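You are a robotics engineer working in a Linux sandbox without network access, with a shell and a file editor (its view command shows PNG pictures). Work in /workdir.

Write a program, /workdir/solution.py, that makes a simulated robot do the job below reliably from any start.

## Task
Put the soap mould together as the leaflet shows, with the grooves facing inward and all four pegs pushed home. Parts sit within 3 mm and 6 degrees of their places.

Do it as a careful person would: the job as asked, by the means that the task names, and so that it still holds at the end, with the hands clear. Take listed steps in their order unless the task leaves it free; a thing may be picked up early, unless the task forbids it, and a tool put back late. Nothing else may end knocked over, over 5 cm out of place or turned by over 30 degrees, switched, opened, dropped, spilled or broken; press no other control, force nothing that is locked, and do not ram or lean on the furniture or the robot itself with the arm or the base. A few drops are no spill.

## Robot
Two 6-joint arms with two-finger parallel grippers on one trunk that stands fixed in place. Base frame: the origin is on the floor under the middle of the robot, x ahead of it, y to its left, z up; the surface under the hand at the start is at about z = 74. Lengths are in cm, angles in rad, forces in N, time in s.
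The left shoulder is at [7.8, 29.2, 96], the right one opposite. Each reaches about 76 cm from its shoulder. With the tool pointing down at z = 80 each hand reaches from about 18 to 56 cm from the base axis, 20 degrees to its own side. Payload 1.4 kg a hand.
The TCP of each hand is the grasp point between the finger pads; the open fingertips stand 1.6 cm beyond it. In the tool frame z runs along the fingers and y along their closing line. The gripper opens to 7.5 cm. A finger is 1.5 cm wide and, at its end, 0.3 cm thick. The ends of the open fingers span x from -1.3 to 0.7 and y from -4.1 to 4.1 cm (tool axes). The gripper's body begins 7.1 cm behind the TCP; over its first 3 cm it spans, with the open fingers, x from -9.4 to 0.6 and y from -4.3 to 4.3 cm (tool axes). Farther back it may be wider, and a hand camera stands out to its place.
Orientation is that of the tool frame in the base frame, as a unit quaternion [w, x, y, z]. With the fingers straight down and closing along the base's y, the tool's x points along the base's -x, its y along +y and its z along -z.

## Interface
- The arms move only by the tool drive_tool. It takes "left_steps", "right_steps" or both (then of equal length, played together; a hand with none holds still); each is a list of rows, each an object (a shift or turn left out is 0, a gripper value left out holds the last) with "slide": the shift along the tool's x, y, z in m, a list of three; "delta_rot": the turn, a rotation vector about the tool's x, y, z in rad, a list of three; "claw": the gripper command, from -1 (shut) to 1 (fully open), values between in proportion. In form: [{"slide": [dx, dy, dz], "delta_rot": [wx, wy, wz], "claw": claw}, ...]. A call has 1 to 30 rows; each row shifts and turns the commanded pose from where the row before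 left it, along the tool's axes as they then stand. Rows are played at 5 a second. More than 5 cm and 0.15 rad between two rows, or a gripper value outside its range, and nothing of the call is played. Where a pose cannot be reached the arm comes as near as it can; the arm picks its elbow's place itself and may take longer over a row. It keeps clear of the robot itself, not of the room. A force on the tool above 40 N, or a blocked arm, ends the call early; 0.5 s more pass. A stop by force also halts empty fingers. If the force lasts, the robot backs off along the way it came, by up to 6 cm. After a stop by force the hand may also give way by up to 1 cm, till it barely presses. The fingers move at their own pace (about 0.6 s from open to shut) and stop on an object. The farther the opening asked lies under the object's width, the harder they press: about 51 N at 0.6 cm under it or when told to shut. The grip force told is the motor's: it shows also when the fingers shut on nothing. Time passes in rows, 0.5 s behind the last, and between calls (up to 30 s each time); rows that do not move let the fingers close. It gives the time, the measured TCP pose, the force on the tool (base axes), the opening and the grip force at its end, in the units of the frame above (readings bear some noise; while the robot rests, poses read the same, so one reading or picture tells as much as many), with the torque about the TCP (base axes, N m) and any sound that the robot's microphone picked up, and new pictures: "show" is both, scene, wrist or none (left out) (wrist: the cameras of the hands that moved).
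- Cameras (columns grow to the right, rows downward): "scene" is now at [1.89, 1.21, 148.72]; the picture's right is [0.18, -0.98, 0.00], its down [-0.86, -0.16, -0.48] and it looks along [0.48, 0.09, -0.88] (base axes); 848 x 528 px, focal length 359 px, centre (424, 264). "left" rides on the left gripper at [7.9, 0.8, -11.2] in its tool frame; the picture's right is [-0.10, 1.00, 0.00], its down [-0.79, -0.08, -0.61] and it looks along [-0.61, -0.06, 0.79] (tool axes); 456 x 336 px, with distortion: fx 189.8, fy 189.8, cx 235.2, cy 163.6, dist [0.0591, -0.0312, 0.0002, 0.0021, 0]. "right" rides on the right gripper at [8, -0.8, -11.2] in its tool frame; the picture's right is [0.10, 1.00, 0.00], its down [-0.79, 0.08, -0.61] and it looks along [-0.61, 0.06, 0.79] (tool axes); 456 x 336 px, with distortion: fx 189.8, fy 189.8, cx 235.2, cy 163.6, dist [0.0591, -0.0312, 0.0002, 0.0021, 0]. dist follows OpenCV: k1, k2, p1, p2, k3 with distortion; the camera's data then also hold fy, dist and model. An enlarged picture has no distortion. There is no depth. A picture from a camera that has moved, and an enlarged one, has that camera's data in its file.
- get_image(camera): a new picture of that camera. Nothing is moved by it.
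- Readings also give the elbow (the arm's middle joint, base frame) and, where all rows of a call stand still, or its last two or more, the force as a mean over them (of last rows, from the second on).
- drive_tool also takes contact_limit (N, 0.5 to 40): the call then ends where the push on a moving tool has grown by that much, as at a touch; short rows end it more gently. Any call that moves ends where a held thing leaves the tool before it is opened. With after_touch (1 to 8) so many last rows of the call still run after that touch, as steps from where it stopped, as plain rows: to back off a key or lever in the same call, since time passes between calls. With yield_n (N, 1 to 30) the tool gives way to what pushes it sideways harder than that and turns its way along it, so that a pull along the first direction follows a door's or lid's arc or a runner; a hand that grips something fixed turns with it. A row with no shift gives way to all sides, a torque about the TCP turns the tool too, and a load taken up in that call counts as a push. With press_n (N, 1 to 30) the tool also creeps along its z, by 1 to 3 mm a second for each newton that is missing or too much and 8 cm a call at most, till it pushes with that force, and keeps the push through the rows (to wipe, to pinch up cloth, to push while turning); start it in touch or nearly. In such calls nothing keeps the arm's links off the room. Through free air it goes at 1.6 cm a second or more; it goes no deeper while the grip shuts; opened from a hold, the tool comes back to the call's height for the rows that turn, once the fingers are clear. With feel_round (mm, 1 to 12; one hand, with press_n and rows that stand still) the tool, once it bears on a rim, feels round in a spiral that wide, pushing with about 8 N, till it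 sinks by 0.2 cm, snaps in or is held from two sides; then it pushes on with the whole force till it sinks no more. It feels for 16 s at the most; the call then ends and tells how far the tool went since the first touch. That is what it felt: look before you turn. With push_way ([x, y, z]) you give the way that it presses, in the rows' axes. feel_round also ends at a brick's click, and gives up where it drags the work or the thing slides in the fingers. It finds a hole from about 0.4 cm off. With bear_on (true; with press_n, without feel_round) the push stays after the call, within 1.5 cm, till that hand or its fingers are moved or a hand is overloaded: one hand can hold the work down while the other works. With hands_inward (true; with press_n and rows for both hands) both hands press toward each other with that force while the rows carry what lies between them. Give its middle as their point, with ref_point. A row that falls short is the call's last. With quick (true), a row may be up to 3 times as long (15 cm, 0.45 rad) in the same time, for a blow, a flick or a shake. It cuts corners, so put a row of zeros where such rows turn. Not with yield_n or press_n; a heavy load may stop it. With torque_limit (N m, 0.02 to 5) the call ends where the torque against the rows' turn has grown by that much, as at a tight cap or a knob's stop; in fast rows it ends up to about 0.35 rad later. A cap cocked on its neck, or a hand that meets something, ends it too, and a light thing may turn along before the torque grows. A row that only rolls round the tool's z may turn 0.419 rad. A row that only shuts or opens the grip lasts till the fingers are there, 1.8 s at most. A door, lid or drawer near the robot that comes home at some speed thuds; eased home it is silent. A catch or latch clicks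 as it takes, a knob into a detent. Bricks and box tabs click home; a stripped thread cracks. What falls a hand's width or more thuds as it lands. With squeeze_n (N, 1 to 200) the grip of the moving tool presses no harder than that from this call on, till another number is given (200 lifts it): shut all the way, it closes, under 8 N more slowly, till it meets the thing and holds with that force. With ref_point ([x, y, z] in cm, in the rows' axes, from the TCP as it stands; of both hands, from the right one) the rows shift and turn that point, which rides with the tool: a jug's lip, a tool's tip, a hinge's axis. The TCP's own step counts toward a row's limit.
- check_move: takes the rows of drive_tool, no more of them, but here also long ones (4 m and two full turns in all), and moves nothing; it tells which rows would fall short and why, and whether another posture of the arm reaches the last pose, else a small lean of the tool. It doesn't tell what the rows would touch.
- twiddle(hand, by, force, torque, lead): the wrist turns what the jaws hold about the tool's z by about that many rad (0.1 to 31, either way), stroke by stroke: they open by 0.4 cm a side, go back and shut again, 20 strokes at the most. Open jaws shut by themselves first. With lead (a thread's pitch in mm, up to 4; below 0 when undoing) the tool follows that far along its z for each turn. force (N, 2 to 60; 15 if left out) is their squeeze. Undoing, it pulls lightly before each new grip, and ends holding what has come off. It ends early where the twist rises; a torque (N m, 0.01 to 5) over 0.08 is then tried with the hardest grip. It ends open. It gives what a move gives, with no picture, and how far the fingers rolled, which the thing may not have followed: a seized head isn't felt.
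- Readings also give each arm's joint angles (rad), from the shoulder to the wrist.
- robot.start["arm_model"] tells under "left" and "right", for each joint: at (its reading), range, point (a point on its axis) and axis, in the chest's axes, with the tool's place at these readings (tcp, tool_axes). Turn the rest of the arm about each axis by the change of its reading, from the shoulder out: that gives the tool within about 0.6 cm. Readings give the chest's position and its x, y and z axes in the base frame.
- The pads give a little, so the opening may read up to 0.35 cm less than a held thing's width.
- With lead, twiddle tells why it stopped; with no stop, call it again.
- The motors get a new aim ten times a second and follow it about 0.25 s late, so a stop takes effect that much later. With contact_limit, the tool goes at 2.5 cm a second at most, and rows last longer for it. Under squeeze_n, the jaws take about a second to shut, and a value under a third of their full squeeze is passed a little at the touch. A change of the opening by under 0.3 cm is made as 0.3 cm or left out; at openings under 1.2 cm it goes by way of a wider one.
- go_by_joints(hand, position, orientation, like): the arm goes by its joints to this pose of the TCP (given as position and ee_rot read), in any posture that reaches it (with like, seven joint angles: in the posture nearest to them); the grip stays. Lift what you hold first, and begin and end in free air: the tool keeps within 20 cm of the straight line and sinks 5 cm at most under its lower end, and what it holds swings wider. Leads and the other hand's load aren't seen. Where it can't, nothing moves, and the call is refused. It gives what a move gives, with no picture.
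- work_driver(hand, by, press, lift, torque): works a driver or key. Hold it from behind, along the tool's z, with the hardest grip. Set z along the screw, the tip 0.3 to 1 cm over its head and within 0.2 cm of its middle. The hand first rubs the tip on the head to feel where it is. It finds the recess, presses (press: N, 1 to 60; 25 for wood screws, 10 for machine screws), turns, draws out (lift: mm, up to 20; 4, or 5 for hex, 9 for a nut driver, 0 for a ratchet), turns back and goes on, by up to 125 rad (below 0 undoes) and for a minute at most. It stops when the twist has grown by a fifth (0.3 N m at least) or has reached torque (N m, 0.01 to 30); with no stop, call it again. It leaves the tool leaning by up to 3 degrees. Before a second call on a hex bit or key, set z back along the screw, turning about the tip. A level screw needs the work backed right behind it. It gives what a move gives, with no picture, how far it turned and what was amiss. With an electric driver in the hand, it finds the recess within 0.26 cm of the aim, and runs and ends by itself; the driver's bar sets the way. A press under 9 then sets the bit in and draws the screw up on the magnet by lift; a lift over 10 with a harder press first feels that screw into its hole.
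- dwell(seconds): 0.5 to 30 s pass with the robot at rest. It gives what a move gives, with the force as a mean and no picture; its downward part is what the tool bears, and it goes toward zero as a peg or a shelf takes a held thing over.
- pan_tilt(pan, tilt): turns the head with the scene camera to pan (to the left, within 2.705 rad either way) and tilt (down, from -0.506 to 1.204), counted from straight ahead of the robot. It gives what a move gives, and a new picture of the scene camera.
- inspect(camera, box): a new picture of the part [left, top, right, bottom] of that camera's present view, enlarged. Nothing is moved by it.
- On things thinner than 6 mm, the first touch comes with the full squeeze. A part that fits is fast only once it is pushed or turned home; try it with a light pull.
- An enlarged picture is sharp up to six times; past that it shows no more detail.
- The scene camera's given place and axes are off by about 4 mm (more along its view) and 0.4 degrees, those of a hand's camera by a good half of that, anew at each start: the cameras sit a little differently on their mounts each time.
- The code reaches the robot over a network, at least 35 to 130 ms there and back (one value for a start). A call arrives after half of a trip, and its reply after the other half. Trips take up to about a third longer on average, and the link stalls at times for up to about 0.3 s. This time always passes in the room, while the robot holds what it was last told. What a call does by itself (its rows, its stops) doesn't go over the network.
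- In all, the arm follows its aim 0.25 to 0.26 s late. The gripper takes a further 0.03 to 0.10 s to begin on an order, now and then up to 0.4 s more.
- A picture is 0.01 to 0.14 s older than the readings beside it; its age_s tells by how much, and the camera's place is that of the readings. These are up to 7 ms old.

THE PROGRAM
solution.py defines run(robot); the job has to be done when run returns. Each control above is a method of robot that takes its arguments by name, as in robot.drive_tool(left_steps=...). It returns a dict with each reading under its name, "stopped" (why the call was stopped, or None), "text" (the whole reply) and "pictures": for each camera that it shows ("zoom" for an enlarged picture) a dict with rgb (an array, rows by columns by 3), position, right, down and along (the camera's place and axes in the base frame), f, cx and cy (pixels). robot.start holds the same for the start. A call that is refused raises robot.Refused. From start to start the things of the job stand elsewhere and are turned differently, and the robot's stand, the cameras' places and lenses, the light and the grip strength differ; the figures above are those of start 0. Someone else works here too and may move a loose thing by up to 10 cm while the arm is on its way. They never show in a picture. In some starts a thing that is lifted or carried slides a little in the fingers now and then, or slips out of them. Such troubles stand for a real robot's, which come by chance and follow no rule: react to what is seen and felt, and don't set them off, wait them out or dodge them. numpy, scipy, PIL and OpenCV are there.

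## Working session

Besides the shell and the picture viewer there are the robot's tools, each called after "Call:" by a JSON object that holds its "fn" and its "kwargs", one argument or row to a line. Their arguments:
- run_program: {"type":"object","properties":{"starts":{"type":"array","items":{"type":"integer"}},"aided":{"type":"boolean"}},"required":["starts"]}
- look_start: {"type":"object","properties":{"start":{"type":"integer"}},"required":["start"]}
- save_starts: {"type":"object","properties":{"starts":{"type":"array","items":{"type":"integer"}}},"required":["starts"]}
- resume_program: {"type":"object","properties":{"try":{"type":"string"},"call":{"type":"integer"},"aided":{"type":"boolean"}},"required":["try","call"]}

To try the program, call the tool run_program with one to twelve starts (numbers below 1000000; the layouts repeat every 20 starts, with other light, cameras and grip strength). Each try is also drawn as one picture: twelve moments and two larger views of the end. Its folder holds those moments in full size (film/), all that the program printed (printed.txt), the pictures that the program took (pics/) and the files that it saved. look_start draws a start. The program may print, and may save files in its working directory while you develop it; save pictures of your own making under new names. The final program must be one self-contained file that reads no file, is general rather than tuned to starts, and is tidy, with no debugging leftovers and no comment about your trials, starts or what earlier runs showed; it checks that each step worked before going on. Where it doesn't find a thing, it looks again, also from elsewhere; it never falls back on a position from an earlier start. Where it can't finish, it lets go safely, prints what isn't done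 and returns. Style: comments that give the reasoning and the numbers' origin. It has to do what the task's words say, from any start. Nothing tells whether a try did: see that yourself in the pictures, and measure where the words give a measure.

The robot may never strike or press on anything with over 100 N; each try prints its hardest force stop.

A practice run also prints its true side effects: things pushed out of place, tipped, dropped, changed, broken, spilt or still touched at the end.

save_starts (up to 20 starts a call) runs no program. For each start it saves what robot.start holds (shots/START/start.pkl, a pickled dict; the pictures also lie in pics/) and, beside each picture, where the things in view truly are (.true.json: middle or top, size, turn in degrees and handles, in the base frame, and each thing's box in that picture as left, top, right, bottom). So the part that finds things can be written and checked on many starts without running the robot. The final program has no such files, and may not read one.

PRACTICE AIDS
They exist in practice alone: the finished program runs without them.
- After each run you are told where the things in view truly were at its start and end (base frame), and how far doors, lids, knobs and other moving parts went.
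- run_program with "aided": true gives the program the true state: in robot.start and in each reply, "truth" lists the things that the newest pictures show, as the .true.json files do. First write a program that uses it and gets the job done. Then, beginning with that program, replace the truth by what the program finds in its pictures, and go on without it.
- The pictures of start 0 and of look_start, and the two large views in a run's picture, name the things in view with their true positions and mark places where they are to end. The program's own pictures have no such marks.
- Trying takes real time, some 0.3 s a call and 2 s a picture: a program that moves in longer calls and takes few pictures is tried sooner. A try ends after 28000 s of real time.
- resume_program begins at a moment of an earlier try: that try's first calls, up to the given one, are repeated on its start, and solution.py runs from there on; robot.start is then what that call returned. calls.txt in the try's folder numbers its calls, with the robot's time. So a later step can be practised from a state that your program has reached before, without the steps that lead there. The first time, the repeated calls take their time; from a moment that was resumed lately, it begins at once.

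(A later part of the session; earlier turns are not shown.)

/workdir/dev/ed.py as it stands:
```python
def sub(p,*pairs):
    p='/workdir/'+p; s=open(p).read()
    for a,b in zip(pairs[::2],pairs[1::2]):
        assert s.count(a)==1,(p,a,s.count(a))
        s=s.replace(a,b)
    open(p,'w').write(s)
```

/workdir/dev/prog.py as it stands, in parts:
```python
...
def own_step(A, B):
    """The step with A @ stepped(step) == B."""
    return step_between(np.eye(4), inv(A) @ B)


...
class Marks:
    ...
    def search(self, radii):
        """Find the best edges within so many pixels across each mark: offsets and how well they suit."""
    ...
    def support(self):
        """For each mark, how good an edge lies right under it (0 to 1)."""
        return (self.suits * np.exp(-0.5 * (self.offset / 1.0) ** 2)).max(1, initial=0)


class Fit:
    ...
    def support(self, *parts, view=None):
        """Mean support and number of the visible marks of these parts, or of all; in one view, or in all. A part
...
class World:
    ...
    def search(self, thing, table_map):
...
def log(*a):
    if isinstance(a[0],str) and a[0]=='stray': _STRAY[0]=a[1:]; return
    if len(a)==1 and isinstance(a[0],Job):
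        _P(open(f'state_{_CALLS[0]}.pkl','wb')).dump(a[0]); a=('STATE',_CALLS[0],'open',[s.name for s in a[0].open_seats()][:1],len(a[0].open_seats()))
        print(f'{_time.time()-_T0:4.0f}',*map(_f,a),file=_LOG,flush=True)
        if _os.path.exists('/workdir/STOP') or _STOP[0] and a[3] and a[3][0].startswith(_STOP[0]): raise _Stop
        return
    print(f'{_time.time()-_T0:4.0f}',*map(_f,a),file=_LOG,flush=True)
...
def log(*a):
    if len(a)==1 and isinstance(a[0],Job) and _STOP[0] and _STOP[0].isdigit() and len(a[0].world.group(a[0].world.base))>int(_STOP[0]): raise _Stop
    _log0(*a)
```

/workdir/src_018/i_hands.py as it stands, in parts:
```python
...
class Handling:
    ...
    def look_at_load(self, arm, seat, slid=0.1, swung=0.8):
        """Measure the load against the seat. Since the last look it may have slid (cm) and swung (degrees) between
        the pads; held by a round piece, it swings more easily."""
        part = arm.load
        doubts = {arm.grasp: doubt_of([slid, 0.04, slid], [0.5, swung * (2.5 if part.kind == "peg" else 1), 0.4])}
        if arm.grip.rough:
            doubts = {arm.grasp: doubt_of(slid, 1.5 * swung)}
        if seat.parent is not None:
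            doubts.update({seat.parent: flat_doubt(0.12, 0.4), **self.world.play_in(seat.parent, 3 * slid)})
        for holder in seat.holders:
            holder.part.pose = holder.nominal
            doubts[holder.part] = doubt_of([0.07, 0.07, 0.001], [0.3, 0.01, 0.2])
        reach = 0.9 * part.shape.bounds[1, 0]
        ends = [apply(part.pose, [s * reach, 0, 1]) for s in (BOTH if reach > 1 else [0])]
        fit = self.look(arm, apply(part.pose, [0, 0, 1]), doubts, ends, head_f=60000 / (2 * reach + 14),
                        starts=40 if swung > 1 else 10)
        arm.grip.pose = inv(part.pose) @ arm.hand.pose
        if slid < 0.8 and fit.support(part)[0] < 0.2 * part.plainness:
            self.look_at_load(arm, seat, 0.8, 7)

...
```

```bash
cd /workdir && wc -l src/*.py && diff -r src src_055 && cat src/h_plan.py
```

```text
   162 src/a_geom.py
   171 src/b_shape.py
   104 src/c_parts.py
   287 src/d_fit.py
   152 src/e_survey.py
   193 src/f_arm.py
   463 src/g_world.py
   430 src/h_plan.py
   482 src/i_hands.py
   238 src/j_job.py
  2682 total
# ---------------------------------------------------------------------------
# Planning: which arm takes a part with which grip, and where the part is set
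# down on the way if no one grip serves at both ends.
# ---------------------------------------------------------------------------

SAFE_Z = TABLE_Z + 11.2     # hands travel above this; the pegs of the finished mould end 9.2 cm above the table
TRUNK_X, TRUNK_TOP = 17.8, 86.6     # check_move holds a hand back at 16.4 and 86.2, as read; readings may be 2 cm off


class Grip:
    """The hand's pose in a part's frame. `point` of the part comes to lie at `pad` of the tool; `room` is left
    between the part and each open finger. The hand comes from above when the part is turned by `lying`."""

    def __init__(self, point, heading, pitch, width, cost, room=0.7, pad=(-0.3, 0, 0.6), rough=False, lying=None):
        self.flat, self.attitude = lying is not None, np.eye(3) if lying is None else lying
        R = self.attitude.T @ downward(heading, pitch * DEG)
        self.pose, self.point, self.pad = pose(point - R @ pad, R), np.array(point), pad
        # Met askew, a part takes up more of the opening, by its own width and by the fingers' 1.7 cm.
        self.skew = wrap(2 * heading) / 2 * self.flat
        self.width, self.span = width, width / np.cos(self.skew) + 1.7 * abs(np.tan(self.skew))
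        self.opening, self.rough = self.span + 2 * room, rough
        self.name = f"{'flat ' * self.flat}at {point[0]:.0f}, heading {heading / DEG:.0f}, pitch {pitch}"
        # At a pitch of 10 degrees the wrist is right above the fingertips, and a push bends it least.
        self.cost = cost + ((pitch - 10) / 25) ** 2

    def shut_to(self, gap):
        """The hand's pose with the fingers shut. A part met askew turns toward the pads, and their gap tells how far."""
        turn = self.skew * np.interp(gap, [self.width, self.span + 0.01], [1, 0])
        return pose(self.point, rot_exp(-turn * self.attitude[2])) @ pose(-self.point) @ self.pose


def backed_off(T, share=1.0):
    """Where an open hand waits before it takes the pose T: its tips are then a centimetre above the part."""
    up_between_fingers = UP - T[..., :3, 1] * T[..., 2, 1, None]
    return shifted(T, share * (up_between_fingers * 1.2 - T[..., :3, 2] * 2.0))


def tips_below_pad(pitch):
    """How far the lowest corner of the fingertips lies below a grip's usual pad point."""
    return np.cos(pitch * DEG) + max(0.97 * np.sin(pitch * DEG), -0.09 * np.sin(pitch * DEG))


def hand_shapes(T, opening):
    return [(T, PALM)] + [(T @ pose([0, s * opening / 2, 0]), FINGERS[s]) for s in BOTH]


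def gap_between(these, those):
    """Least distance between two lists of (pose, shape)."""
    return min(b.gap(apply(inv(B) @ A, a.points)).min()
               for one, other in ((these, those), (those, these)) for A, a in one for B, b in other)


@functools.lru_cache
def grips_for(kind):
    pitches = range(-20, 46, 5)
    if kind == "peg":
        # When a peg is home, the side board's top is at 5.0 of its height; the fingertips stay 0.55 cm above that.
        return [Grip([0, 0, 5.55 + tips_below_pad(pitch)], 0, pitch, 1.6, 0, room=1.0) for pitch in range(0, 51, 5)]
    (_, _, _), (_, half, top) = SHAPES[kind].bounds
    top, span = {"end board": (5.58, 4), "short divider": (5, 1.2), "long divider": (5, 6)}.get(kind, (top, 10))
    grips = []
    for heading in [0, np.pi] if kind in GROOVES else [0]:
        for x, pitch in itertools.product(np.linspace(-span, span, 5 if span < 5 else 11), pitches):
            # A batten is so low that the fingertips have to be kept 0.25 cm above its underside.
            grips.append(Grip([x, 0, max(top - 0.9, tips_below_pad(pitch) + 0.25)], heading, pitch, 2 * half,
                              (x / 4) ** 2, room=1.2 if "divider" in kind else 0.7))
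    if kind == "end board":
        # A dowel can be taken from any side, and so at full stretch. That is only to bring the board nearer.
        for s, heading, pitch in itertools.product(BOTH, np.arange(0, 360, 15) * DEG, (30, 40, 45, 50)):
            grips.append(Grip([s * DOWEL_Y, 0, 6.45], heading, pitch, 0.84, 6, pad=(0.1, 0, 1.15), rough=True))
    return grips


# Where a lying part offers two parallel faces to the pads: place along it, and their heights in the upright part.
FLAT_SPOTS = {
    "end board": [(x, 0, 5.58) for x in (-2.5, 0, 2.5)] + [(s * 9.6, 2.1, TENON_TOP) for s in BOTH],
    "side board": [(x, 0, 5) for x in range(-14, 15, 2)],
    "long divider": [(x, 0, 5) for x in (-9.8, -4.9, 0, 4.9, 9.8)],
    "short divider": [(x, 0, 5) for x in (-6, -4.5, 0, 4.5, 6)],
    "batten": [(x, 0, 1.3) for x in range(-12, 13, 3)],
}


@functools.lru_cache
def flat_grips_for(kind, skew, roll):
    """Grips on a part that lies on its side, off square by so many degrees about the upright and about its length."""
    shape, roll, grips = SHAPES[kind], roll * DEG, []
    half = shape.bounds[1, 1]
    if kind == "peg":
        # Its axis lies 0.6 cm above the table, and the fingertips have to reach past that. The head is the last
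        # choice, as it is what the other hand needs.
        spots = [([0, 0, z], width, -0.45, (z - 2.5) ** 2, rot_x(roll) @ rot_y(np.pi / 2))
                 for z, width in ((2, 0.85), (3.2, 0.85), (6.4, 1.6))]
    else:
        # The fingertips keep 0.25 cm above the underside if the higher one then still covers 0.35 cm of the edge.
        spots = [([x, 0, (low + high) / 2], high - low, min(0.25 - half, half - 0.35 - abs(roll) * (high - low) / 2),
                  (x / 5) ** 2, rot_x(roll + face * np.pi / 2)) for face in BOTH for x, low, high in FLAT_SPOTS[kind]]
    for (middle, width, tips, cost, lying), heading, pitch in itertools.product(spots, (0, 180), (-30, -15, 0, 15, 30, 40, 50)):
        grips.append(Grip(middle + lying[2] * (tips + tips_below_pad(pitch)), (heading + skew) * DEG, pitch, width,
                          cost + (pitch / 30 / min(2 * half, width)) ** 2, 0.55, rough=bool(skew or roll), lying=lying))
    return [grip for grip in grips if grip.opening < FULL_OPENING
            and gap_between(hand_shapes(grip.pose, grip.span + 0.5), [(np.eye(4), shape)]) > 0.1]


class Obstacles:
    """Things that a hand or its load must keep clear of; with `built`, also the mould as it will stand."""

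    def __init__(self, world, without=(), built=False):
        self.world = world
        if built:
            without = list(without) + [part for part in world.parts if part.kind != "batten"]
        self.things = [(inv((thing.seat or thing).pose), thing.shape) for thing in world.things() if thing not in without]
        if built:
            self.things += [(inv(seat.nominal), SHAPES[seat.kind]) for step in world.steps[:-1] for seat in step]
        self.points = np.vstack([apply(np.linalg.inv(T), shape.points) for T, shape in self.things])

    def gap(self, points):
        """Least distance of the points from the things and the table."""
        least = points[:, 2].min() - TABLE_Z
        for T, shape in self.things:
            own = apply(T, points)
            near = own[((own > shape.bounds[0] - 2) & (own < shape.bounds[1] + 2)).all(1)]
            least = shape.gap(near).min(initial=least)
        return least

    def room_for_hand(self, T, opening):
        """Clearance of a hand, the space between its fingers included. The rough palm needs 0.5 cm more."""
        own = apply(inv(T), self.points)
        own = own[(abs(own[:, 1]) < 7) & (own[:, 2] < 3) & (abs(own[:, 0]) < 12)]
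        folded = np.c_[own[:, 0], np.maximum(abs(own[:, 1]) - opening / 2, 0.14), own[:, 2]]
        tips = FINGERS[1].vertices + [0, opening / 2, 0]
        tips, palm = apply(T, np.vstack([tips, tips * [1, -1, 1]])), apply(T, PALM.vertices)
        outline = np.vstack([tips, palm])
        from_other = self.world.charted(self.world.from_other, outline[outline[:, 2] < TABLE_Z + 20]).min(initial=9)
        from_trunk = (palm[:, ::2] - [TRUNK_X, TRUNK_TOP]).max(1).min()
        return min(FINGERS[1].gap(folded).min(initial=9), PALM.gap(own[own[:, 2] < -3]).min(initial=9) - 0.5,
                   self.gap(tips), self.gap(palm) - 0.5, from_other - 0.5, from_trunk)

    def lets_in(self, T, opening, margin):
        """Whether a hand can come down to T. Heights are known better than places, so it is tried a little higher."""
        return all(self.room_for_hand(at, opening) > margin
                   for at in (shifted(T, UP * max(margin - 0.05, 0)), backed_off(T, 0.5), backed_off(T)))

    def room_for_part(self, T, shape):
        own = apply(inv(T), self.points)
        near = own[((own > shape.bounds[0] - 2) & (own < shape.bounds[1] + 2)).all(1)]
        return min(shape.gap(near).min(initial=9), self.gap(apply(T, shape.points)))

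    def lets_lie(self, T, shape):
        """Whether a shape in the pose T would be clear of all but what it lies on."""
        from_other = self.world.charted(self.world.from_other, apply(T, shape.vertices))
        return self.room_for_part(shifted(T, UP * 0.5), shape) > 0 and from_other.min() > 0

    def bears(self, T, shape):
        """Whether a shape would stay in the pose T: it can't sink, whichever end it dips."""
        middle, across = apply(T, shape.bounds.mean(0)), unit(np.cross(UP, T[:3, 0]))
        sunk = [pose(middle - UP * 0.5, rot_exp(across * s * 0.15)) @ pose(-middle) @ T for s in BOTH]
        return all(self.room_for_part(place, shape) < 0 for place in sunk)

    def rests(self, T, shape, eye):
        """T moved along the line of sight from eye: down to the table, and up to wherever the shape comes clear."""
        sight = eye - apply(T, shape.bounds.mean(0))
        sight /= sight[2]
        lowest = shifted(T, sight * (TABLE_Z - apply(T, shape.vertices)[:, 2].min()))
        places = np.array([shifted(lowest, sight * rise) for rise in np.arange(0, 9.5, 0.25)])
        clear = np.array([self.room_for_part(place, shape) > -0.1 for place in places])
        return places[np.r_[not clear[1:5].any() or clear[0], clear[1:] & ~clear[:-1]]]


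def spare_seats(world, part):
    """Free places where a part stands safely for a while. Dividers and pegs need a slot or a hole."""
    if part.kind in CUES:
        return free_places(world, part)
    return [seat for seat in world.slots + sum(world.steps, [])
            if seat.kind == part.kind and seat.part is None and seat.parent.found]


def free_places(world, part):
    """Places with room for a part on the table; an end board may also stand on the middle of the base."""
    low, high = part.shape.bounds
    line = np.outer(np.linspace(low[0], high[0], 15), [1, 0, 0])
    others = np.vstack([apply(thing.pose, thing.shape.points) for thing in world.things()
                        if thing not in (part, world.base)])
    tree, to_base, seats = cKDTree(others[:, :2]), inv(world.base.pose), []
    for x, y, yaw in itertools.product(range(24, 62, 3), range(-45, 66, 3), np.arange(0, 360, 30) * DEG):
        T = pose([x, y, TABLE_Z], rot_z(yaw))
        points = apply(T, line)
        on_base = abs(apply(to_base, points))[:, :2]
        if part.kind == "end board" and (on_base[2:-2] < [END_X - 2.5, 8]).all():
            T[2, 3] += BASE_TOP
        elif (on_base < [16.5 + 2.5, 11.5 + 2.5]).all(1).any() or world.charted(world.from_edge, points).min() < 2.5:
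            continue
        if world.charted(world.from_other, points).min() > 4 and tree.query(points[:, :2])[0].min() > 3:
            seats.append(Seat(f"a free place at ({x}, {y})", part.kind, None, T))
            # A board that topples may slide on for some 10 cm.
            seats[-1].risk = max(10 - world.charted(world.from_edge, points).min(), 0) / 3
    return seats


def strain(margin):
    """The cost of a pose whose joints are this far from their ends."""
    return np.where(margin > 0.03, (np.maximum(0.35 - margin, 0) / 0.17) ** 2, np.inf)


Hop = collections.namedtuple("Hop", "part arm grip start seat turn cost")


class Planner:
    """Finds the cheapest way for a part into a seat. Costs stand for awkwardness: grips off the middle, a leaning
    hand, joints near their ends, and every setting down, the more so near the table's edge."""

    HOP_COST = 4.0

    def __init__(self, world, part, goal, margin=0.4, built=False):
        self.world, self.part, self.margin = world, part, margin
        self.obstacles = Obstacles(world, [part], built)
        held = [(arm, arm.grip) for arm in world.arms if arm.load is part]
        self.holds = held + [(arm, grip) for arm in world.arms for grip in grips_for(part.kind)]
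        here = part.seat or Seat("its place", part.kind, None, part.pose)
        self.seats, self.costs, self.checked = [], np.zeros((0, len(part.turns), len(self.holds))), set()
        self._add([here, goal])
        if held:
            self.start_with(0)

    def start_with(self, hold):
        """The part is already in this hold, so the first hop has to do with it."""
        self.costs[0] = np.inf
        self.costs[0, 0, hold] = 0
        self.checked.add((0, 0, hold))

    def _add(self, seats):
        turns = np.array([pose(R=rot_z(turn)) for turn in self.part.turns])
        places = np.array([seat.pose for seat in seats])
        drawn = np.array([T[:3, :3] @ seat.approach for T, seat in zip(places, seats)]) * 1.1
        costs, risks = np.zeros((len(seats), len(turns), len(self.holds))), np.array([[seat.risk] for seat in seats])
        for k, (arm, grip) in enumerate(self.holds):
            hands = places[:, None] @ turns @ grip.pose
            margin = arm.model.margin(hands, shifted(hands, drawn[:, None]), backed_off(hands))
            costs[..., k] = strain(margin) + risks + grip.cost / 2 + self.part.mishaps[arm, grip.name]
            costs[[grip.flat or grip.rough and seat.depth > 0 for seat in seats], :, k] = np.inf
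        self.seats, self.costs = self.seats + seats, np.concatenate([self.costs, costs])

    def _clear(self, seat, turn, hold):
        grip, seat = self.holds[hold][1], self.seats[seat]
        T = seat.pose @ pose(R=rot_z(self.part.turns[turn])) @ grip.pose
        if PALM.gap(apply(inv(grip.pose), self.part.shape.points)).min() < 0.8:
            return False
        return self.obstacles.lets_in(T, grip.opening, self.margin)

    def _cheapest(self):
        """Cost and stops (seat, turn, hold) of the cheapest route from the first seat to the second."""
        turn, cost = self.costs.argmin(1), self.costs.min(1)
        reached = np.where(np.arange(len(cost)) == 0, 0.0, np.inf)
        routes, best = [[]] * len(cost), (np.inf, [])
        for _ in range(3):
            taken = reached[:, None] + cost
            source = taken.argmin(0)
            brought = taken.min(0) + cost + self.HOP_COST
            hold, reached = brought.argmin(1), brought.min(1)
            routes = [routes[source[h]] + [(source[h], turn[source[h], h], h), (s, turn[s, h], h)]
                      for s, h in enumerate(hold)]
            best = min(best, (reached[1], routes[1]), key=lambda found: found[0])
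        return best

    def _solve(self):
        while True:
            total, stops = self._cheapest()
            if total == np.inf:
                return total, []
            blocked = [stop for stop in stops if stop not in self.checked and not self._clear(*stop)]
            if not blocked:
                return total, stops
            self.checked.update(set(stops) - set(blocked))
            self.costs[tuple(np.transpose(blocked))] = np.inf

    def route(self, relays=True):
        """The hops of the best route, each with the cost of the whole; none if there is no way."""
        total, stops = self._solve()
        if relays and total > 2.5 * self.HOP_COST and len(self.seats) == 2:
            spare = [seat for seat in spare_seats(self.world, self.part) if seat is not self.seats[1]]
            if spare:
                self._add(spare)
                total, stops = self._solve()
        return [Hop(self.part, *self.holds[hold], self.part.turns[first], self.seats[seat], self.part.turns[last], total)
                for (_, first, hold), (seat, last, _) in zip(stops[::2], stops[1::2])]


def flat_picks(part, arm, obstacles, margin, skew=0, roll=0):
    """The best few hops by which an arm can pick up a lying part."""
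    hops = []
    for grip in flat_grips_for(part.kind, skew, roll):
        T = part.pose @ grip.pose
        cost = strain(arm.model.margin(T, backed_off(T))) + grip.cost / 2 + part.mishaps[arm, grip.name]
        if cost < np.inf and obstacles.lets_in(T, grip.opening, margin):
            if not skew or obstacles.lets_lie(T @ inv(grip.shut_to(0)), part.shape):
                hops.append(Hop(part, arm, grip, 0, None, 0, cost))
    return sorted(hops, key=lambda hop: hop.cost)[:12]


def any_pick(world, part):
    """A hop that gets hold of a lying part at all, as squarely as may be; None if there is none."""
    obstacles = Obstacles(world, [part])
    hops = [hop._replace(cost=hop.cost + (skew / 10) ** 2 + (roll / 6) ** 2) for arm in world.arms
            for skew, roll in itertools.product((0, -20, 20, -40, 40), (0, -14, 14))
            for hop in flat_picks(part, arm, obstacles, 0.0, skew, roll)]
    return min(hops, key=lambda hop: hop.cost, default=None)


class Handover:
    """No one grip both picks a lying part up and stands it on its edge. So one hand takes it across its height and
    holds it out, upright or leaning, and the other takes it from there by its top."""

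    WAIT = 3.5          # the empty hand comes and leaves by a pose backed off this many times as far as usual

    def __init__(self, world, part, goal, margin):
        self.world, self.part, self.margin = world, part, margin
        lean = rot_y if part.kind == "peg" else rot_x
        self.places = np.array([pose([x, y, TABLE_Z + z], rot_z(yaw * DEG) @ lean(tilt * DEG)) for x, y, z, yaw, tilt
                                in itertools.product((35, 41, 47), (-12, 0, 12), (18, 24), range(0, 360, 15), range(-60, 61, 15))])
        self.planner = Planner(world, part, goal, margin)
        self.give = self.take = self.place = None

    def _strain(self, arm, hands):
        return strain(arm.model.margin(hands, backed_off(hands, self.WAIT)))

    def _picks(self, arm):
        if self.world.holder(self.part):
            return [Hop(self.part, arm, arm.grip, 0, None, 0, 0.0)] * (arm.load is self.part)
        return flat_picks(self.part, arm, self.planner.obstacles, self.margin)

    def _options(self):
        """Pairs of holds that meet at some place, with their cost and that of each place."""
        for giver, taker in itertools.permutations(self.world.arms):
            gives = [(hop.cost + self._strain(giver, self.places @ hop.grip.pose), hop) for hop in self._picks(giver)]
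            for hold, (arm, grip) in enumerate(self.planner.holds):
                if gives and arm is taker and not grip.rough and grip.cost < 4:
                    for turn in self.part.turns:
                        taking = self._strain(taker, self.places @ pose(R=rot_z(turn)) @ grip.pose)
                        taking += grip.cost + self.part.mishaps[arm, grip.name]
                        for giving, give in gives:
                            best = np.argpartition(giving + taking, range(6))[:6]
                            yield (giving + taking)[best[0]], give, hold, turn, best

    def _passes(self, hop, place, others):
        """Whether a hand keeps clear of the others, and of the table, on its way between a grip and its rest."""
        T = place @ pose(R=rot_z(hop.start)) @ hop.grip.pose
        model, opening = hop.arm.model, hop.grip.opening
        waiting = model.joints_for(backed_off(T, self.WAIT))
        near = [backed_off(T, share) for share in (0, 1, 2)]
        far = [model.pose_at(q) for q in np.linspace(waiting, hop.arm.resting, 14)]
        return (model.margin(backed_off(T, self.WAIT)) > 0.03
                and all((apply(at, PALM.vertices).min(0) > [TRUNK_X, -99, SAFE_Z + 1]).all() for at in (T, far[0]))
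                and all(gap_between(hand_shapes(at, opening), others[1:]) > 1.0 for at in near)
                and all(gap_between(hand_shapes(at, opening), others) > 2.5 for at in far))

    def plan(self):
        """Choose both grips and the meeting place. Returns whether there is a way."""
        usable = functools.lru_cache(lambda hold: self.planner.start_with(hold) or bool(self.planner.route()))
        for cost, give, hold, turn, places in sorted(self._options(), key=lambda option: option[0])[:1500]:
            take = Hop(self.part, *self.planner.holds[hold], turn, None, 0, cost)

            def shapes(hop, place):
                return [(place, self.part.shape)] + hand_shapes(place @ pose(R=rot_z(hop.start)) @ hop.grip.pose, hop.grip.opening)

            if cost < np.inf and gap_between(shapes(give, np.eye(4))[1:], shapes(take, np.eye(4))[1:]) > 1.0 and usable(hold):
                for place in self.places[places]:
                    if self._passes(give, place, shapes(take, place)) and self._passes(take, place, shapes(give, place)):
                        self.give, self.take, self.place = give, take, place
                        return True
        return False


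class Pull:
    """Draws a low thing nearer that is out of a grip's reach: the open fingers, which reach farther when they lean
    outward, go down behind its long side and come back. The hand is at `along` of that side. Rolled by a quarter
    turn and shut, it guides the thing less well, but reaches 3 cm farther and keeps its camera off the table."""

    BEHIND = 0.9        # between the fingers and the thing when they go down
    TIP_HEIGHT = 0.45

    def __init__(self, thing, arm, along, pitch, roll):
        self.thing, self.arm, self.along, self.pitch, self.roll = thing, arm, along, pitch * DEG, roll
        self.opening, self.distance = 0.0 if roll else FULL_OPENING, 0.0
        self.side = np.sign(apply(inv(thing.pose), ARM_ROOT[arm.side])[1])

    @property
    def way(self):
        return self.thing.pose[:3, 1] * self.side

    def hand(self, drawn=0.0):
        """The hand's pose when the fingers have come this far beyond their first touch."""
        _, half, height = self.thing.shape.bounds[1]
        R = downward(np.arctan2(self.way[1], self.way[0]), self.pitch) @ rot_z(self.roll * np.pi / 2)
        corner = [0.14, -0.45 * self.roll] if self.roll else [FINGER_FRONT, 0]
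        behind = half + (height - self.TIP_HEIGHT) * np.tan(self.pitch) - drawn
        tip = apply(self.thing.pose, [self.along, -self.side * behind, self.TIP_HEIGHT])
        return pose(tip - R @ [*corner, FINGER_SECTIONS[0][0]], R)

    def outcome(self, drawn):
        """Where the thing slides to. Pulled off its middle it also turns, against friction that acts on average a
        quarter of its length from the middle."""
        lever = np.sign(self.along) * max(abs(self.along) - self.opening / 2, 0)
        spread = (self.thing.shape.bounds[1, 0] / 2) ** 2
        T = self.thing.pose
        return nudged(T, np.r_[self.way * spread, 0, 0, self.side * lever] * drawn / (spread + lever**2))

    def extend(self, world, most):
        """Find how far the thing can be drawn. Returns that distance."""
        for_hand, for_thing = Obstacles(world), Obstacles(world, world.group(self.thing))
        start = self.hand(-self.BEHIND)
        if self.arm.model.margin(start, shifted(start, UP * 3)) < 0.06 or for_hand.room_for_hand(start, self.opening) < 0.25:
            return 0.0
        for drawn in np.arange(1, most + 0.1, 0.5):
            hand, T = self.hand(drawn), shifted(self.outcome(drawn), UP)
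            if self.arm.model.margin(hand) < 0.06 or for_thing.room_for_hand(hand, self.opening) < 0.25 \
                    or for_thing.room_for_part(T, self.thing.shape) < 0.7 \
                    or world.charted(world.from_edge, apply(T, self.thing.shape.vertices)).min() < 1:
                break
            self.distance = drawn
        return self.distance


def pulls_for(world, thing, most):
    """For each arm, place along the thing and roll, the most upright pull that is worth while."""
    places, rolls = ([0], [0]) if thing is world.base else ([-12, -9, -6, 0, 6, 9, 12], [0, -1, 1])
    found = []
    for arm, along, roll in itertools.product(world.arms, places, rolls):
        pulls = (Pull(thing, arm, along, pitch, roll) for pitch in range(15, 56, 5))
        found += itertools.islice((pull for pull in pulls if pull.extend(world, most) >= 2), 1)
    return found
```

```bash
cd /workdir && sed -n 152,200p src/i_hands.py && grep -n "_tb\|^import\|^from" src/*.py && sed -n 55,80p src/i_hands.py
```

```text
        doubts.setdefault(thing, doubt_of([0.1, 0.06, 0.06], [1.5, 0.5, 0.4]))
        return self.look(arm, apply(thing.pose, thing.shape.bounds.mean(0)), doubts)

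    def look_at_load(self, arm, seat, slid=0.1, swung=0.3, pressing=False):
        """Measure the load against the seat. Since the last look it may have slid along the fingers (cm) and swung
        between the pads (degrees); held by a round piece, it swings more easily."""
        part, before = arm.load, arm.grasp.local
        swing = swung + 1.5 * (part.kind == "peg")
        doubts = {arm.grasp: doubt_of([0.03 + 0.1 * slid + 0.01 * swung, 0.03, slid], [0.4, swing, 0.3])}
        if arm.grip.rough:
            doubts = {arm.grasp: doubt_of(slid, 1 + 10 * slid)}
        if seat.parent is not None:
            shoved = 2.0 if pressing and seat.sideways else 1.0
            doubts[seat.parent] = flat_doubt(0.12 * shoved, 0.4 * shoved)
            doubts.update(self.world.play_in(seat.parent, min(3 * slid, 1)))
        for holder in seat.holders:
            holder.part.pose = holder.nominal
            doubts[holder.part] = doubt_of([0.07, 0.07, 0.001], [0.3, 0.01, 0.2])
        reach = 0.9 * part.shape.bounds[1, 0]
        ends = [apply(part.pose, [s * reach, 0, 1]) for s in (BOTH if reach > 1 else [0])]
        fit = self.look(arm, apply(part.pose, [0, 0, 1]), doubts, ends, head_f=60000 / (2 * reach + 14),
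                        starts=40 if swung > 1 else 10, pressing=pressing)
        support, count = fit.support(part)
        if support < 0.2 * part.plainness and count > 10 and (not pressing or seat.short_by(part) > seat.depth - 0.5):
            # A wide search finds some match anywhere, so it is believed only if that is plainly the better one.
            wide = Fit(fit.views, [part], self.world.bodies(), {arm.grasp: doubt_of([0.5, 0.05, 0.8], [1, 10, 1])}, 80, 4)
            log("wide", support, *wide.support(), own_step(before, arm.grasp.local), wide)
            if wide.support()[0] < max(1.7 * support, 0.25 * part.plainness):
                wide.undo()
        arm.grip.pose = inv(part.pose) @ arm.hand.pose
        return fit

    def get_acquainted(self, arm):
        """First look over the base: how far off the readings are, and where the camera truly sits on the hand."""
        world, root = self.world, ARM_ROOT[arm.side]
        toward = world.base.pose[:3, 3] + [0, arm.sign * 12, 0] - root
        out = unit(toward * [1, 1, 0])
        place = root * [1, 1, 0] + out * min(toward @ out, 42) + UP * TABLE_Z
        for opening in (FULL_OPENING, 4.0, 6.0):
            self.travel(arm, pose(place, downward(np.arctan2(-out[1], -out[0]), 10 * DEG)), opening)
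            self.look(arm, place, {})
            seen_at = arm.camera.pose
            view = world.hand_view(arm, arm.hand.pose[:3, 3], 2.2)
            arm.camera.local = arm.mount
            fit = Fit([view], arm.fingers, world.bodies(), {arm.camera: doubt_of(0.25, 0.15)}, starts=40, rounds=4)
            log("mount", own_step(arm.mount, arm.camera.local), *fit.support(), fit)
            arm.hand.pose = seen_at @ inv(arm.camera.local)
            arm.model.learn(arm.joints, arm.hand.pose, 1.0)
            if fit.support()[0] > 0.33:
src/a_geom.py:1:import collections
src/a_geom.py:2:import contextlib
src/a_geom.py:3:import copy
src/a_geom.py:4:import functools
src/a_geom.py:5:import itertools
src/a_geom.py:7:import cv2
src/a_geom.py:8:import numpy as np
src/a_geom.py:9:from scipy.spatial import ConvexHull, cKDTree
src/a_geom.py:10:from scipy.spatial.transform import Rotation
src/j_job.py:31:                log("TROUBLE", trouble, "" if isinstance(trouble, Trouble) else _tb.format_exc())

        def passage(fold):
            """How much of the way meets tall things or the arm's own shoulder, and the lift that clears the rest."""
            for lift in np.arange(0, 0.41, 0.025):
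                points = np.array([apply(arm.model.pose_at(between(share, lift, fold)), outline)
                                   for share in np.linspace(0, 1, 13)])
                if (points[..., 2] > np.where(points[..., 0] < TRUNK_X, TRUNK_TOP + 1, SAFE_Z - 0.4)).all():
                    break
            low = points[2:-2][points[2:-2, :, 2] < TABLE_Z + 30]
            at_shoulder = np.linalg.norm((low - ARM_ROOT[arm.side])[:, :2], axis=1) < 9
            return np.sum((world.charted(world.from_other, low) == 0) + 10 * at_shoulder) + abs(fold), lift, fold

        _, lift, fold = min(map(passage, (0, 0.35, 0.7, -0.5)))
        log("swing", _, lift, fold) if _ or lift else None
        poses = arm.straight(arm.aim, tool_pose(arm.side, first), 2.5)
        if lift:
            poses += arm.swung(first, between(0, lift, fold))
        poses += arm.spaced(lambda share: tool_pose(arm.side, between(share, lift, fold)))
        if lift:
            poses += arm.swung(between(1, lift, fold), last)
        stopped = arm.play(poses, opening)
        if arm.lost_load:
            arm.load.trail = [T @ inv(arm.reading) @ arm.load.pose for T in poses]
        self.check(arm, stopped)
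        self.check_free(arm)
```

```bash
cd /workdir/dev && cat > e.py <<'EOF'
from ed import sub
sub('src/i_hands.py', "part, before = arm.load, arm.grasp.local", "part = arm.load",
    'log("wide", support, *wide.support(), own_step(before, arm.grasp.local), wide)', 'log("wide", support, *wide.support(), wide)')
EOF
python e.py; cd .. && python dev/build.py final && python -m py_compile solution.py && wc solution.py && awk 'length>120{print FILENAME": "FNR": "length}' solution.py | wc -l && awk 'length>125{print FNR": "length": "$0}' solution.py
cat > dev/lint.py <<'EOF'
import ast,collections,builtins,re
src=open('/workdir/solution.py').read()
t=ast.parse(src)
loads=collections.Counter(n.id for n in ast.walk(t) if isinstance(n,ast.Name) and isinstance(n.ctx,ast.Load))
attrs=collections.Counter(n.attr for n in ast.walk(t) if isinstance(n,ast.Attribute) and isinstance(n.ctx,ast.Load))
top=set()
for n in t.body:
    if isinstance(n,(ast.FunctionDef,ast.ClassDef)): top.add(n.name)
    elif isinstance(n,(ast.Import,ast.ImportFrom)): top|={ (a.asname or a.name).split('.')[0] for a in n.names}
    else: top|={m.id for m in ast.walk(n) if isinstance(m,ast.Name) and isinstance(m.ctx,ast.Store)}
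print('unused top', [x for x in top if not loads[x]])
for c in ast.walk(t):
    if isinstance(c,ast.ClassDef):
        for f in c.body:
            if isinstance(f,ast.FunctionDef) and not attrs[f.name] and not f.name.startswith('__'): print('unused method',c.name,f.name)
    if isinstance(c,ast.FunctionDef):
        st={m.id for m in ast.walk(c) if isinstance(m,ast.Name) and isinstance(m.ctx,ast.Store)}|{a.arg for a in c.args.args}
        ld={m.id for m in ast.walk(c) if isinstance(m,ast.Name) and isinstance(m.ctx,ast.Load)}
        u=[x for x in st-ld if x not in('_','self')]
        if u: print('unused local',c.name,c.lineno,u)
sa={n.attr for n in ast.walk(t) if isinstance(n,ast.Attribute) and isinstance(n.ctx,ast.Store)}
print('attrs stored never loaded',[a for a in sa if not attrs[a]])
allst={m.id for m in ast.walk(t) if isinstance(m,ast.Name) and isinstance(m.ctx,ast.Store)}|{a.arg for a in ast.walk(t) if isinstance(a,ast.arg)}|top|{n.name for n in ast.walk(t) if isinstance(n,(ast.FunctionDef,ast.ExceptHandler))}
print('undefined',[x for x in loads if x not in allst and not hasattr(builtins,x)])
for i,l in enumerate(src.splitlines(),1):
    if re.search(r'\b(trial|truth|aided|debug|TODO|XXX|start \d|run \d|open\(|imwrite|\.save|pickle|print\()',l): print(i,l[:160])
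EOF
python dev/lint.py
```

```text
  2677  17202 139740 solution.py
30
531: 126:             self.table = self.table + np.median(like[like[:, 0] >= np.percentile(like[:, 0], 30)], axis=0) * [1, first, first]
815: 126:         off = [unlikeness(*self.tints(self.LYING), *look) for look in ((known, shade), (material, 0), (material, WALL_SHADE))]
1421: 137:             board.pose = min(board.pose, board.pose @ pose(UP * 5, rot_y(np.pi)), key=lambda T: apart(T, last)[1] + 3 * (T[2, 2] < -0.7))
1639: 128:     for (middle, width, tips, cost, lying), heading, pitch in itertools.product(spots, (0, 180), (-30, -15, 0, 15, 30, 40, 50)):
1860: 131:                                 in itertools.product((35, 41, 47), (-12, 0, 12), (18, 24), range(0, 360, 15), range(-60, 61, 15))])
1904: 131:                 return [(place, self.part.shape)] + hand_shapes(place @ pose(R=rot_z(hop.start)) @ hop.grip.pose, hop.grip.opening)
1906: 126:             if cost < np.inf and gap_between(shapes(give, np.eye(4))[1:], shapes(take, np.eye(4))[1:]) > 1.0 and usable(hold):
2172: 127:         """Look for lost things across the table with the hands' cameras, which so see behind what hides them from the head."""
unused top ['tilt_of', 'run']
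attrs stored never loaded []
undefined []
2478                 print("Trouble:", trouble)
2673             print("Not done:", ", ".join(undone) or "the last check of the mould")
```

```bash
cd /workdir && grep -n -A4 "def tilt_of" src/a_geom.py; grep -n "tilt_of" dev/*.py | grep -v "^dev/prog.py" | cut -c1-120; awk 'length>120 && $0 !~ /^ *log\(/ {print FILENAME":"FNR": "$0}' src/*.py
```

```text
101:def tilt_of(T):
102-    return np.arccos(np.clip(T[2, 2], -1, 1))
103-
104-
105-def wrap(a):
dev/fake.py:20:    print(k,[t.name for t in W.loose() if not t.found],f'max {e.max():.2f} {pairs[e.argmax()][1].name} ya
dev/fall0.py:38:            if ok: print(H.give.arm.side,H.give.grip.name,'->',H.take.grip.name,H.take.start,H.take.cost
dev/fall2.py:28:        print(run[-4:],call,name,'found' if p.found else 'NOT  ',*sup[:1],p.seat.name if p.seat else '',
src/b_shape.py:100:         along = [self.segments[:, 0] + share * (self.segments[:, 1] - self.segments[:, 0]) for share in (1 / 3, 2 / 3, 1)]
src/c_parts.py:55:         [box(-12.3, 12.3, -0.235, 0.235, 0, 5)], [box(x - 0.35, x + 0.35, -1, 1, 2.43, 6) for x in SHORT_X], False).done(),
src/c_parts.py:57:         [box(-7.7, 7.7, -0.235, 0.235, 0, 5)], [box(x - 0.35, x + 0.35, -1, 1, -1, 2.57) for x in LONG_Y], False).done(),
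src/d_fit.py:88:             self.table = self.table + np.median(like[like[:, 0] >= np.percentile(like[:, 0], 30)], axis=0) * [1, first, first]
src/d_fit.py:282:         that has slid still matches with the edges that run that way, so the crosswise edges set a limit, as do the rest."""
src/e_survey.py:39:             T = max((self.place @ move @ inv(self.place) @ T for move in moves), key=functools.partial(self.share, shape))
src/e_survey.py:63:             layer, clipped, inmost = np.zeros(points.shape, np.float32), np.zeros(points.shape, bool), 0 * points[..., 0]
src/e_survey.py:69:                 layer[use], clipped[use], inmost[use] = tint_of(seen[use]) - view.table, seen[use] > BRIGHTEST, border[use]
src/e_survey.py:83:         off = [unlikeness(*self.tints(self.LYING), *look) for look in ((known, shade), (material, 0), (material, WALL_SHADE))]
src/e_survey.py:91:             stray = np.where(np.isclose(reach, reach_then, atol=0.5), changed & (unlike < np.minimum(off[0] + 2, 8)), stray)
src/g_world.py:310:                 rough = sorted((fitted(patch, T, 0.5, 3) for T in guesses(patch, slope)), key=lambda match: -match.merit)
src/g_world.py:343:             board.pose = min(board.pose, board.pose @ pose(UP * 5, rot_y(np.pi)), key=lambda T: apart(T, last)[1] + 3 * (T[2, 2] < -0.7))
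src/g_world.py:403:             doubt = doubt_of([0.07, 0.3, 0.02], [1, 0.1, 1]) if seat.sideways else doubt_of([0.06, 0.05, 0.3], [0.7, 1, 0.2])
src/h_plan.py:27:         """The hand's pose with the fingers shut. A part met askew turns toward the pads, and their gap tells how far."""
src/h_plan.py:98:     for (middle, width, tips, cost, lying), heading, pitch in itertools.product(spots, (0, 180), (-30, -15, 0, 15, 30, 40, 50)):
src/h_plan.py:112:         self.things = [(inv((thing.seat or thing).pose), thing.shape) for thing in world.things() if thing not in without]
src/h_plan.py:284:         return [Hop(self.part, *self.holds[hold], self.part.turns[first], self.seats[seat], self.part.turns[last], total)
src/h_plan.py:319:                                 in itertools.product((35, 41, 47), (-12, 0, 12), (18, 24), range(0, 360, 15), range(-60, 61, 15))])
src/h_plan.py:363:                 return [(place, self.part.shape)] + hand_shapes(place @ pose(R=rot_z(hop.start)) @ hop.grip.pose, hop.grip.opening)
src/h_plan.py:365:             if cost < np.inf and gap_between(shapes(give, np.eye(4))[1:], shapes(take, np.eye(4))[1:]) > 1.0 and usable(hold):
src/h_plan.py:367:                     if self._passes(give, place, shapes(take, place)) and self._passes(take, place, shapes(give, place)):
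src/h_plan.py:411:         if self.arm.model.margin(start, shifted(start, UP * 3)) < 0.06 or for_hand.room_for_hand(start, self.opening) < 0.25:
src/i_hands.py:90:         """A free hand comes to rest within about 4 mm of its command; a board held by its end weighs it down by 1 cm."""
src/i_hands.py:177:             wide = Fit(fit.views, [part], self.world.bodies(), {arm.grasp: doubt_of([0.5, 0.05, 0.8], [1, 10, 1])}, 80, 4)
src/i_hands.py:205:         """Look for lost things across the table with the hands' cameras, which so see behind what hides them from the head."""
src/i_hands.py:383:         arm, grip = max(((arm, T) for T in grips if obstacles.lets_in(seat.pose @ T, 2, 0.1) for arm in self.world.arms),
src/i_hands.py:429:                     helix = [self.hand_at(hop, caught + 0.1 - 0.025 * k, rot_z(k * np.pi / 2) @ corner) for k in range(24)]
src/j_job.py:38:         return any(seat.kind == arm.load.kind for seat in self.open_seats()) and arm.load.mishaps[arm, arm.grip.name] < 2
src/j_job.py:161:             if any(self.fetch(part) if part.fallen else part.kind == "batten" and self.pull_batten(part) for part in parts):
src/j_job.py:187:         """Pick up a part that lies awkwardly, if only to lay it down in a better place. Returns whether there was a way."""
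```

```bash
cd /workdir && cat dev/ed.py; sed -n 1,40p solution.py; cat src/j_job.py | grep -v "^ *log("
```

```text
def sub(p,*pairs):
    p='/workdir/'+p; s=open(p).read()
    for a,b in zip(pairs[::2],pairs[1::2]):
        assert s.count(a)==1,(p,a,s.count(a))
        s=s.replace(a,b)
    open(p,'w').write(s)
import collections
import contextlib
import copy
import functools
import itertools

import cv2
import numpy as np
from scipy.spatial import ConvexHull, cKDTree
from scipy.spatial.transform import Rotation

# ---------------------------------------------------------------------------
# Poses. A pose is a 4x4 matrix, lengths are in cm, angles in rad.
# ---------------------------------------------------------------------------

DEG = np.pi / 180
UP = np.array([0.0, 0.0, 1.0])


def rot_x(a):
    c, s = np.cos(a), np.sin(a)
    return np.array([[1, 0, 0], [0, c, -s], [0, s, c]])


def rot_y(a):
    c, s = np.cos(a), np.sin(a)
    return np.array([[c, 0, s], [0, 1, 0], [-s, 0, c]])


def rot_z(a):
    c, s = np.cos(a), np.sin(a)
    return np.array([[c, -s, 0], [s, c, 0], [0, 0, 1]])


def rot_exp(v):
    return cv2.Rodrigues(np.asarray(v, float).reshape(3, 1))[0]


def rot_log(R):
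    return Rotation.from_matrix(R).as_rotvec()
# ---------------------------------------------------------------------------
# The job: the leaflet's steps in their order, and what to do when one fails.
# ---------------------------------------------------------------------------

class Job:
    PATIENCE = 8            # troubles put up with over any one part before the job is given up
    BASE_X = 38, 43.5       # with its middle this far ahead, both side boards are in easy reach
    AWKWARD = 12.5          # a batten's route that costs more is worth a pull

    def __init__(self, robot):
        self.robot, self.world = robot, World(robot)
        self.hands = Handling(self.world)
        self.surveyed = self.arranged = False
        self.pulls, self.mendings, self.fetches = (collections.Counter() for _ in range(3))
        self.busy_with, self.proud = None, []

    def open_seats(self):
        """The empty seats of the first step that is not finished."""
        empty = ([seat for seat in step if seat.part is None] for step in self.world.steps)
        return next((seats for seats in empty if seats), [])

    def run(self):
        troubles = collections.Counter()
        while max(troubles.values(), default=0) <= self.PATIENCE:
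            try:
                if self.advance():
                    break
            except Exception as trouble:
                # Whatever went wrong, the way on is to look at the table afresh.
                print("Trouble:", trouble)
                troubles[len(self.world.group(self.world.base))] += 1
                self.surveyed = False
        self.finish()

    def wanted(self, arm):
        """Whether to go on with the arm's load: its turn has come, and the grip on it has not failed twice."""
        return any(seat.kind == arm.load.kind for seat in self.open_seats()) and arm.load.mishaps[arm, arm.grip.name] < 2

    def advance(self):
        """Do the next thing. Returns whether the mould is finished."""
        world, hands = self.world, self.hands
        strangers = [arm for arm in world.arms if not arm.acquainted]
        carrier = next((arm for arm in world.arms if arm.load is not None), None)
        to_mend = [part for part in self.proud if self.mendings[part] < 4]
        if not self.surveyed:
            self.take_stock()
        elif strangers:
            hands.get_acquainted(strangers[0])
        elif carrier and (to_mend or not self.wanted(carrier)):
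            self.set_down(carrier)
        elif to_mend:
            self.mend(to_mend[0])
        elif not carrier and not self.arranged:
            self.arranged = not self.arrange()
        elif self.open_seats():
            seats = self.open_seats()
            self.next_hop()
            # Each step of the leaflet is checked before the next one covers it.
            self.surveyed &= any(seat.part is None for seat in seats)
            hands.wary = True
        else:
            return True
        return False

    def take_stock(self):
        """Get the hands out of the way and see where everything is."""
        world, hands = self.world, self.hands
        for arm in world.arms:
            if arm.lost_load:
                world.lose(arm.load)
                arm.load = None
            if arm.load is None and arm not in hands.parked and arm.gap < 2:
                arm.set_opening(2)
            hands.park(arm)
        if world.head is None:
            world.turn_head()
        world.survey()
        hands.wary = False
        if not world.base.found:
            hands.look_round()
        if not world.base.found:
            raise Trouble("the base does not show")
        self.proud = world.examine()
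        self.surveyed, self.arranged = True, False

    # -- bringing things within reach -----------------------------------------

    def batten_cost(self, batten):
        routes = [Planner(self.world, batten, seat, built=True).route(relays=False)
                  for seat in self.world.steps[-1] if seat.part is None]
        return min([route[0].cost for route in routes if route], default=99)

    def pull_batten(self, batten):
        """Pull a batten to where it is easier to take. Returns whether there was such a pull."""
        here, rated = batten.pose, []
        for pull in pulls_for(self.world, batten, 9) if self.pulls[batten] < 3 else []:
            # The outcome is not certain, so it is rated a centimetre early too.
            costs = []
            for place in [pull.outcome(pull.distance - early) for early in (0, 1)]:
                batten.pose = place
                costs.append(self.batten_cost(batten))
            batten.pose = here
            rated.append((np.mean(costs) + pull.pitch * 3 - pull.distance / 10 + abs(pull.roll), pull))
        if rated:
            pull = min(rated, key=lambda found: found[0])[1]
            self.pulls[batten] += 1
            self.surveyed = self.hands.pull(pull)
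        return bool(rated)

    def arrange(self):
        """Pull the base or a batten nearer, best before the mould is in the way. Returns whether one was pulled."""
        world = self.world
        awkward = [part for part in world.of_kind("batten") if part in world.loose() and part.found and not part.fallen
                   and self.pulls[part] < 3 and self.batten_cost(part) > self.AWKWARD]
        ahead = world.base.pose[0, 3]
        bare = len(world.group(world.base)) == 1
        if bare and self.pulls[world.base] < 2 and (ahead > self.BASE_X[1] or awkward and not self.pulls):
            pull = max(pulls_for(world, world.base, min(ahead - self.BASE_X[0], 8)), default=None,
                       key=lambda pull: pull.distance - pull.pitch)
            if pull is not None:
                self.pulls[world.base] += 1
                self.surveyed = self.hands.pull(pull)
                return True
        return any(self.pull_batten(batten) for batten in awkward)

    # -- mounting -------------------------------------------------------------

    @staticmethod
    @contextlib.contextmanager
    def trying(hop):
        """A grip counts against itself until it has worked, so that a failed plan is not made again and again."""
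        hop.part.mishaps[hop.arm, hop.grip.name] += 1
        yield
        hop.part.mishaps[hop.arm, hop.grip.name] -= 1

    def best_route(self, parts, seats, margin):
        """The seat that is hardest to serve comes first, while the others are still free to set a part down in."""
        best = [min(filter(None, (Planner(self.world, part, seat, margin).route() for part in parts)),
                    key=lambda route: route[0].cost, default=None) for seat in seats]
        return max(filter(None, best), key=lambda route: route[0].cost, default=None)

    def next_hop(self):
        world, seats = self.world, self.open_seats()
        held = [arm.load for arm in world.arms if arm.load is not None]
        if self.busy_with is not None and self.busy_with[1].part is None and self.busy_with[0] in world.things():
            parts, seats = [self.busy_with[0]], [self.busy_with[1]]
        else:
            parts = held or [part for part in world.of_kind(seats[0].kind)
                             if part in world.things() and part.parent is not world.base]
        route = self.best_route(parts, seats, 0.4) or self.best_route(parts, seats, 0.15)
        if route is None:
            self.busy_with = None
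            if any(self.stand_up(part, seats[0]) for part in parts if part.fallen):
                return
            if held:
                return self.set_down(world.holder(held[0]))
            if any(self.fetch(part) if part.fallen else part.kind == "batten" and self.pull_batten(part) for part in parts):
                return
            self.hands.look_round()
            raise Trouble(f"no {seats[0].kind} can be brought to its place")
        hop = route[0]
        self.busy_with = hop.part, route[-1].seat
        with self.trying(hop):
            if not held:
                self.hands.take(hop)
            home = self.hands.put(hop)
        if not home and hop.seat.parent is world.base:
            self.mend(hop.part)

    def stand_up(self, part, seat):
        """Get a part that has fallen over into a hand, upright. Returns whether there was a way."""
        plans = (Handover(self.world, part, seat, margin) for margin in (0.3, 0.1, -0.1))
        plan = next((plan for plan in plans if plan.plan()), None)
        if plan is not None:
            with self.trying(plan.give), self.trying(plan.take):
                self.hands.hand_over(plan)
            part.fallen = False
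        return plan is not None

    def fetch(self, part):
        """Pick up a part that lies awkwardly, if only to lay it down in a better place. Returns whether there was a way."""
        hop = any_pick(self.world, part) if self.fetches[part] < 4 else None
        if hop is not None:
            self.fetches[part] += 1
            with self.trying(hop):
                self.hands.take(hop)
        return hop is not None

    def mend(self, part):
        """Bring a mounted part home. The head can't tell a long divider that stands proud from one that has left
        its groove, so both cures are tried in turn."""
        self.mendings[part] += 1
        self.surveyed = False
        if part.kind == "long divider" and self.mendings[part] % 2 == 0 and np.ptp(part.seat.ends_of(part)[:, 2]) > 0.4:
            return self.hands.prise_back(part)
        for hop in Planner(self.world, part, part.seat).route(relays=False):
            self.hands.press_home(hop._replace(turn=hop.start))

    # -- ending ---------------------------------------------------------------

    def set_down(self, arm):
        """Stand the arm's load somewhere safe, or else lay it on the bare table."""
        part = arm.load
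        seats = [seat for seat in spare_seats(self.world, part) if seat.parent is not self.world.base]
        routes = (Planner(self.world, part, seat).route(relays=False) for seat in seats * (not arm.grip.flat))
        route = min(itertools.islice(filter(None, routes), 10), key=lambda route: route[0].cost, default=None)
        self.surveyed = False
        if route and part.mishaps[arm, arm.grip.name] < 4:
            part.mishaps[arm, arm.grip.name] += 1
            self.hands.put(route[0])
        else:
            self.hands.lay_down(arm)

    def finish(self):
        """Let go, get the hands clear and say what is left undone."""
        for arm in self.world.arms:
            for step in (self.set_down, self.hands.lay_down):
                    if arm.load is not None and not arm.lost_load:
                        step(arm)
                self.hands.park(arm)
        undone = [seat.name for seat in sum(self.world.steps, []) if seat.part is None or seat.part in self.proud]
        if undone or not self.surveyed:
            print("Not done:", ", ".join(undone) or "the last check of the mould")


def run(robot):
    Job(robot).run()
```

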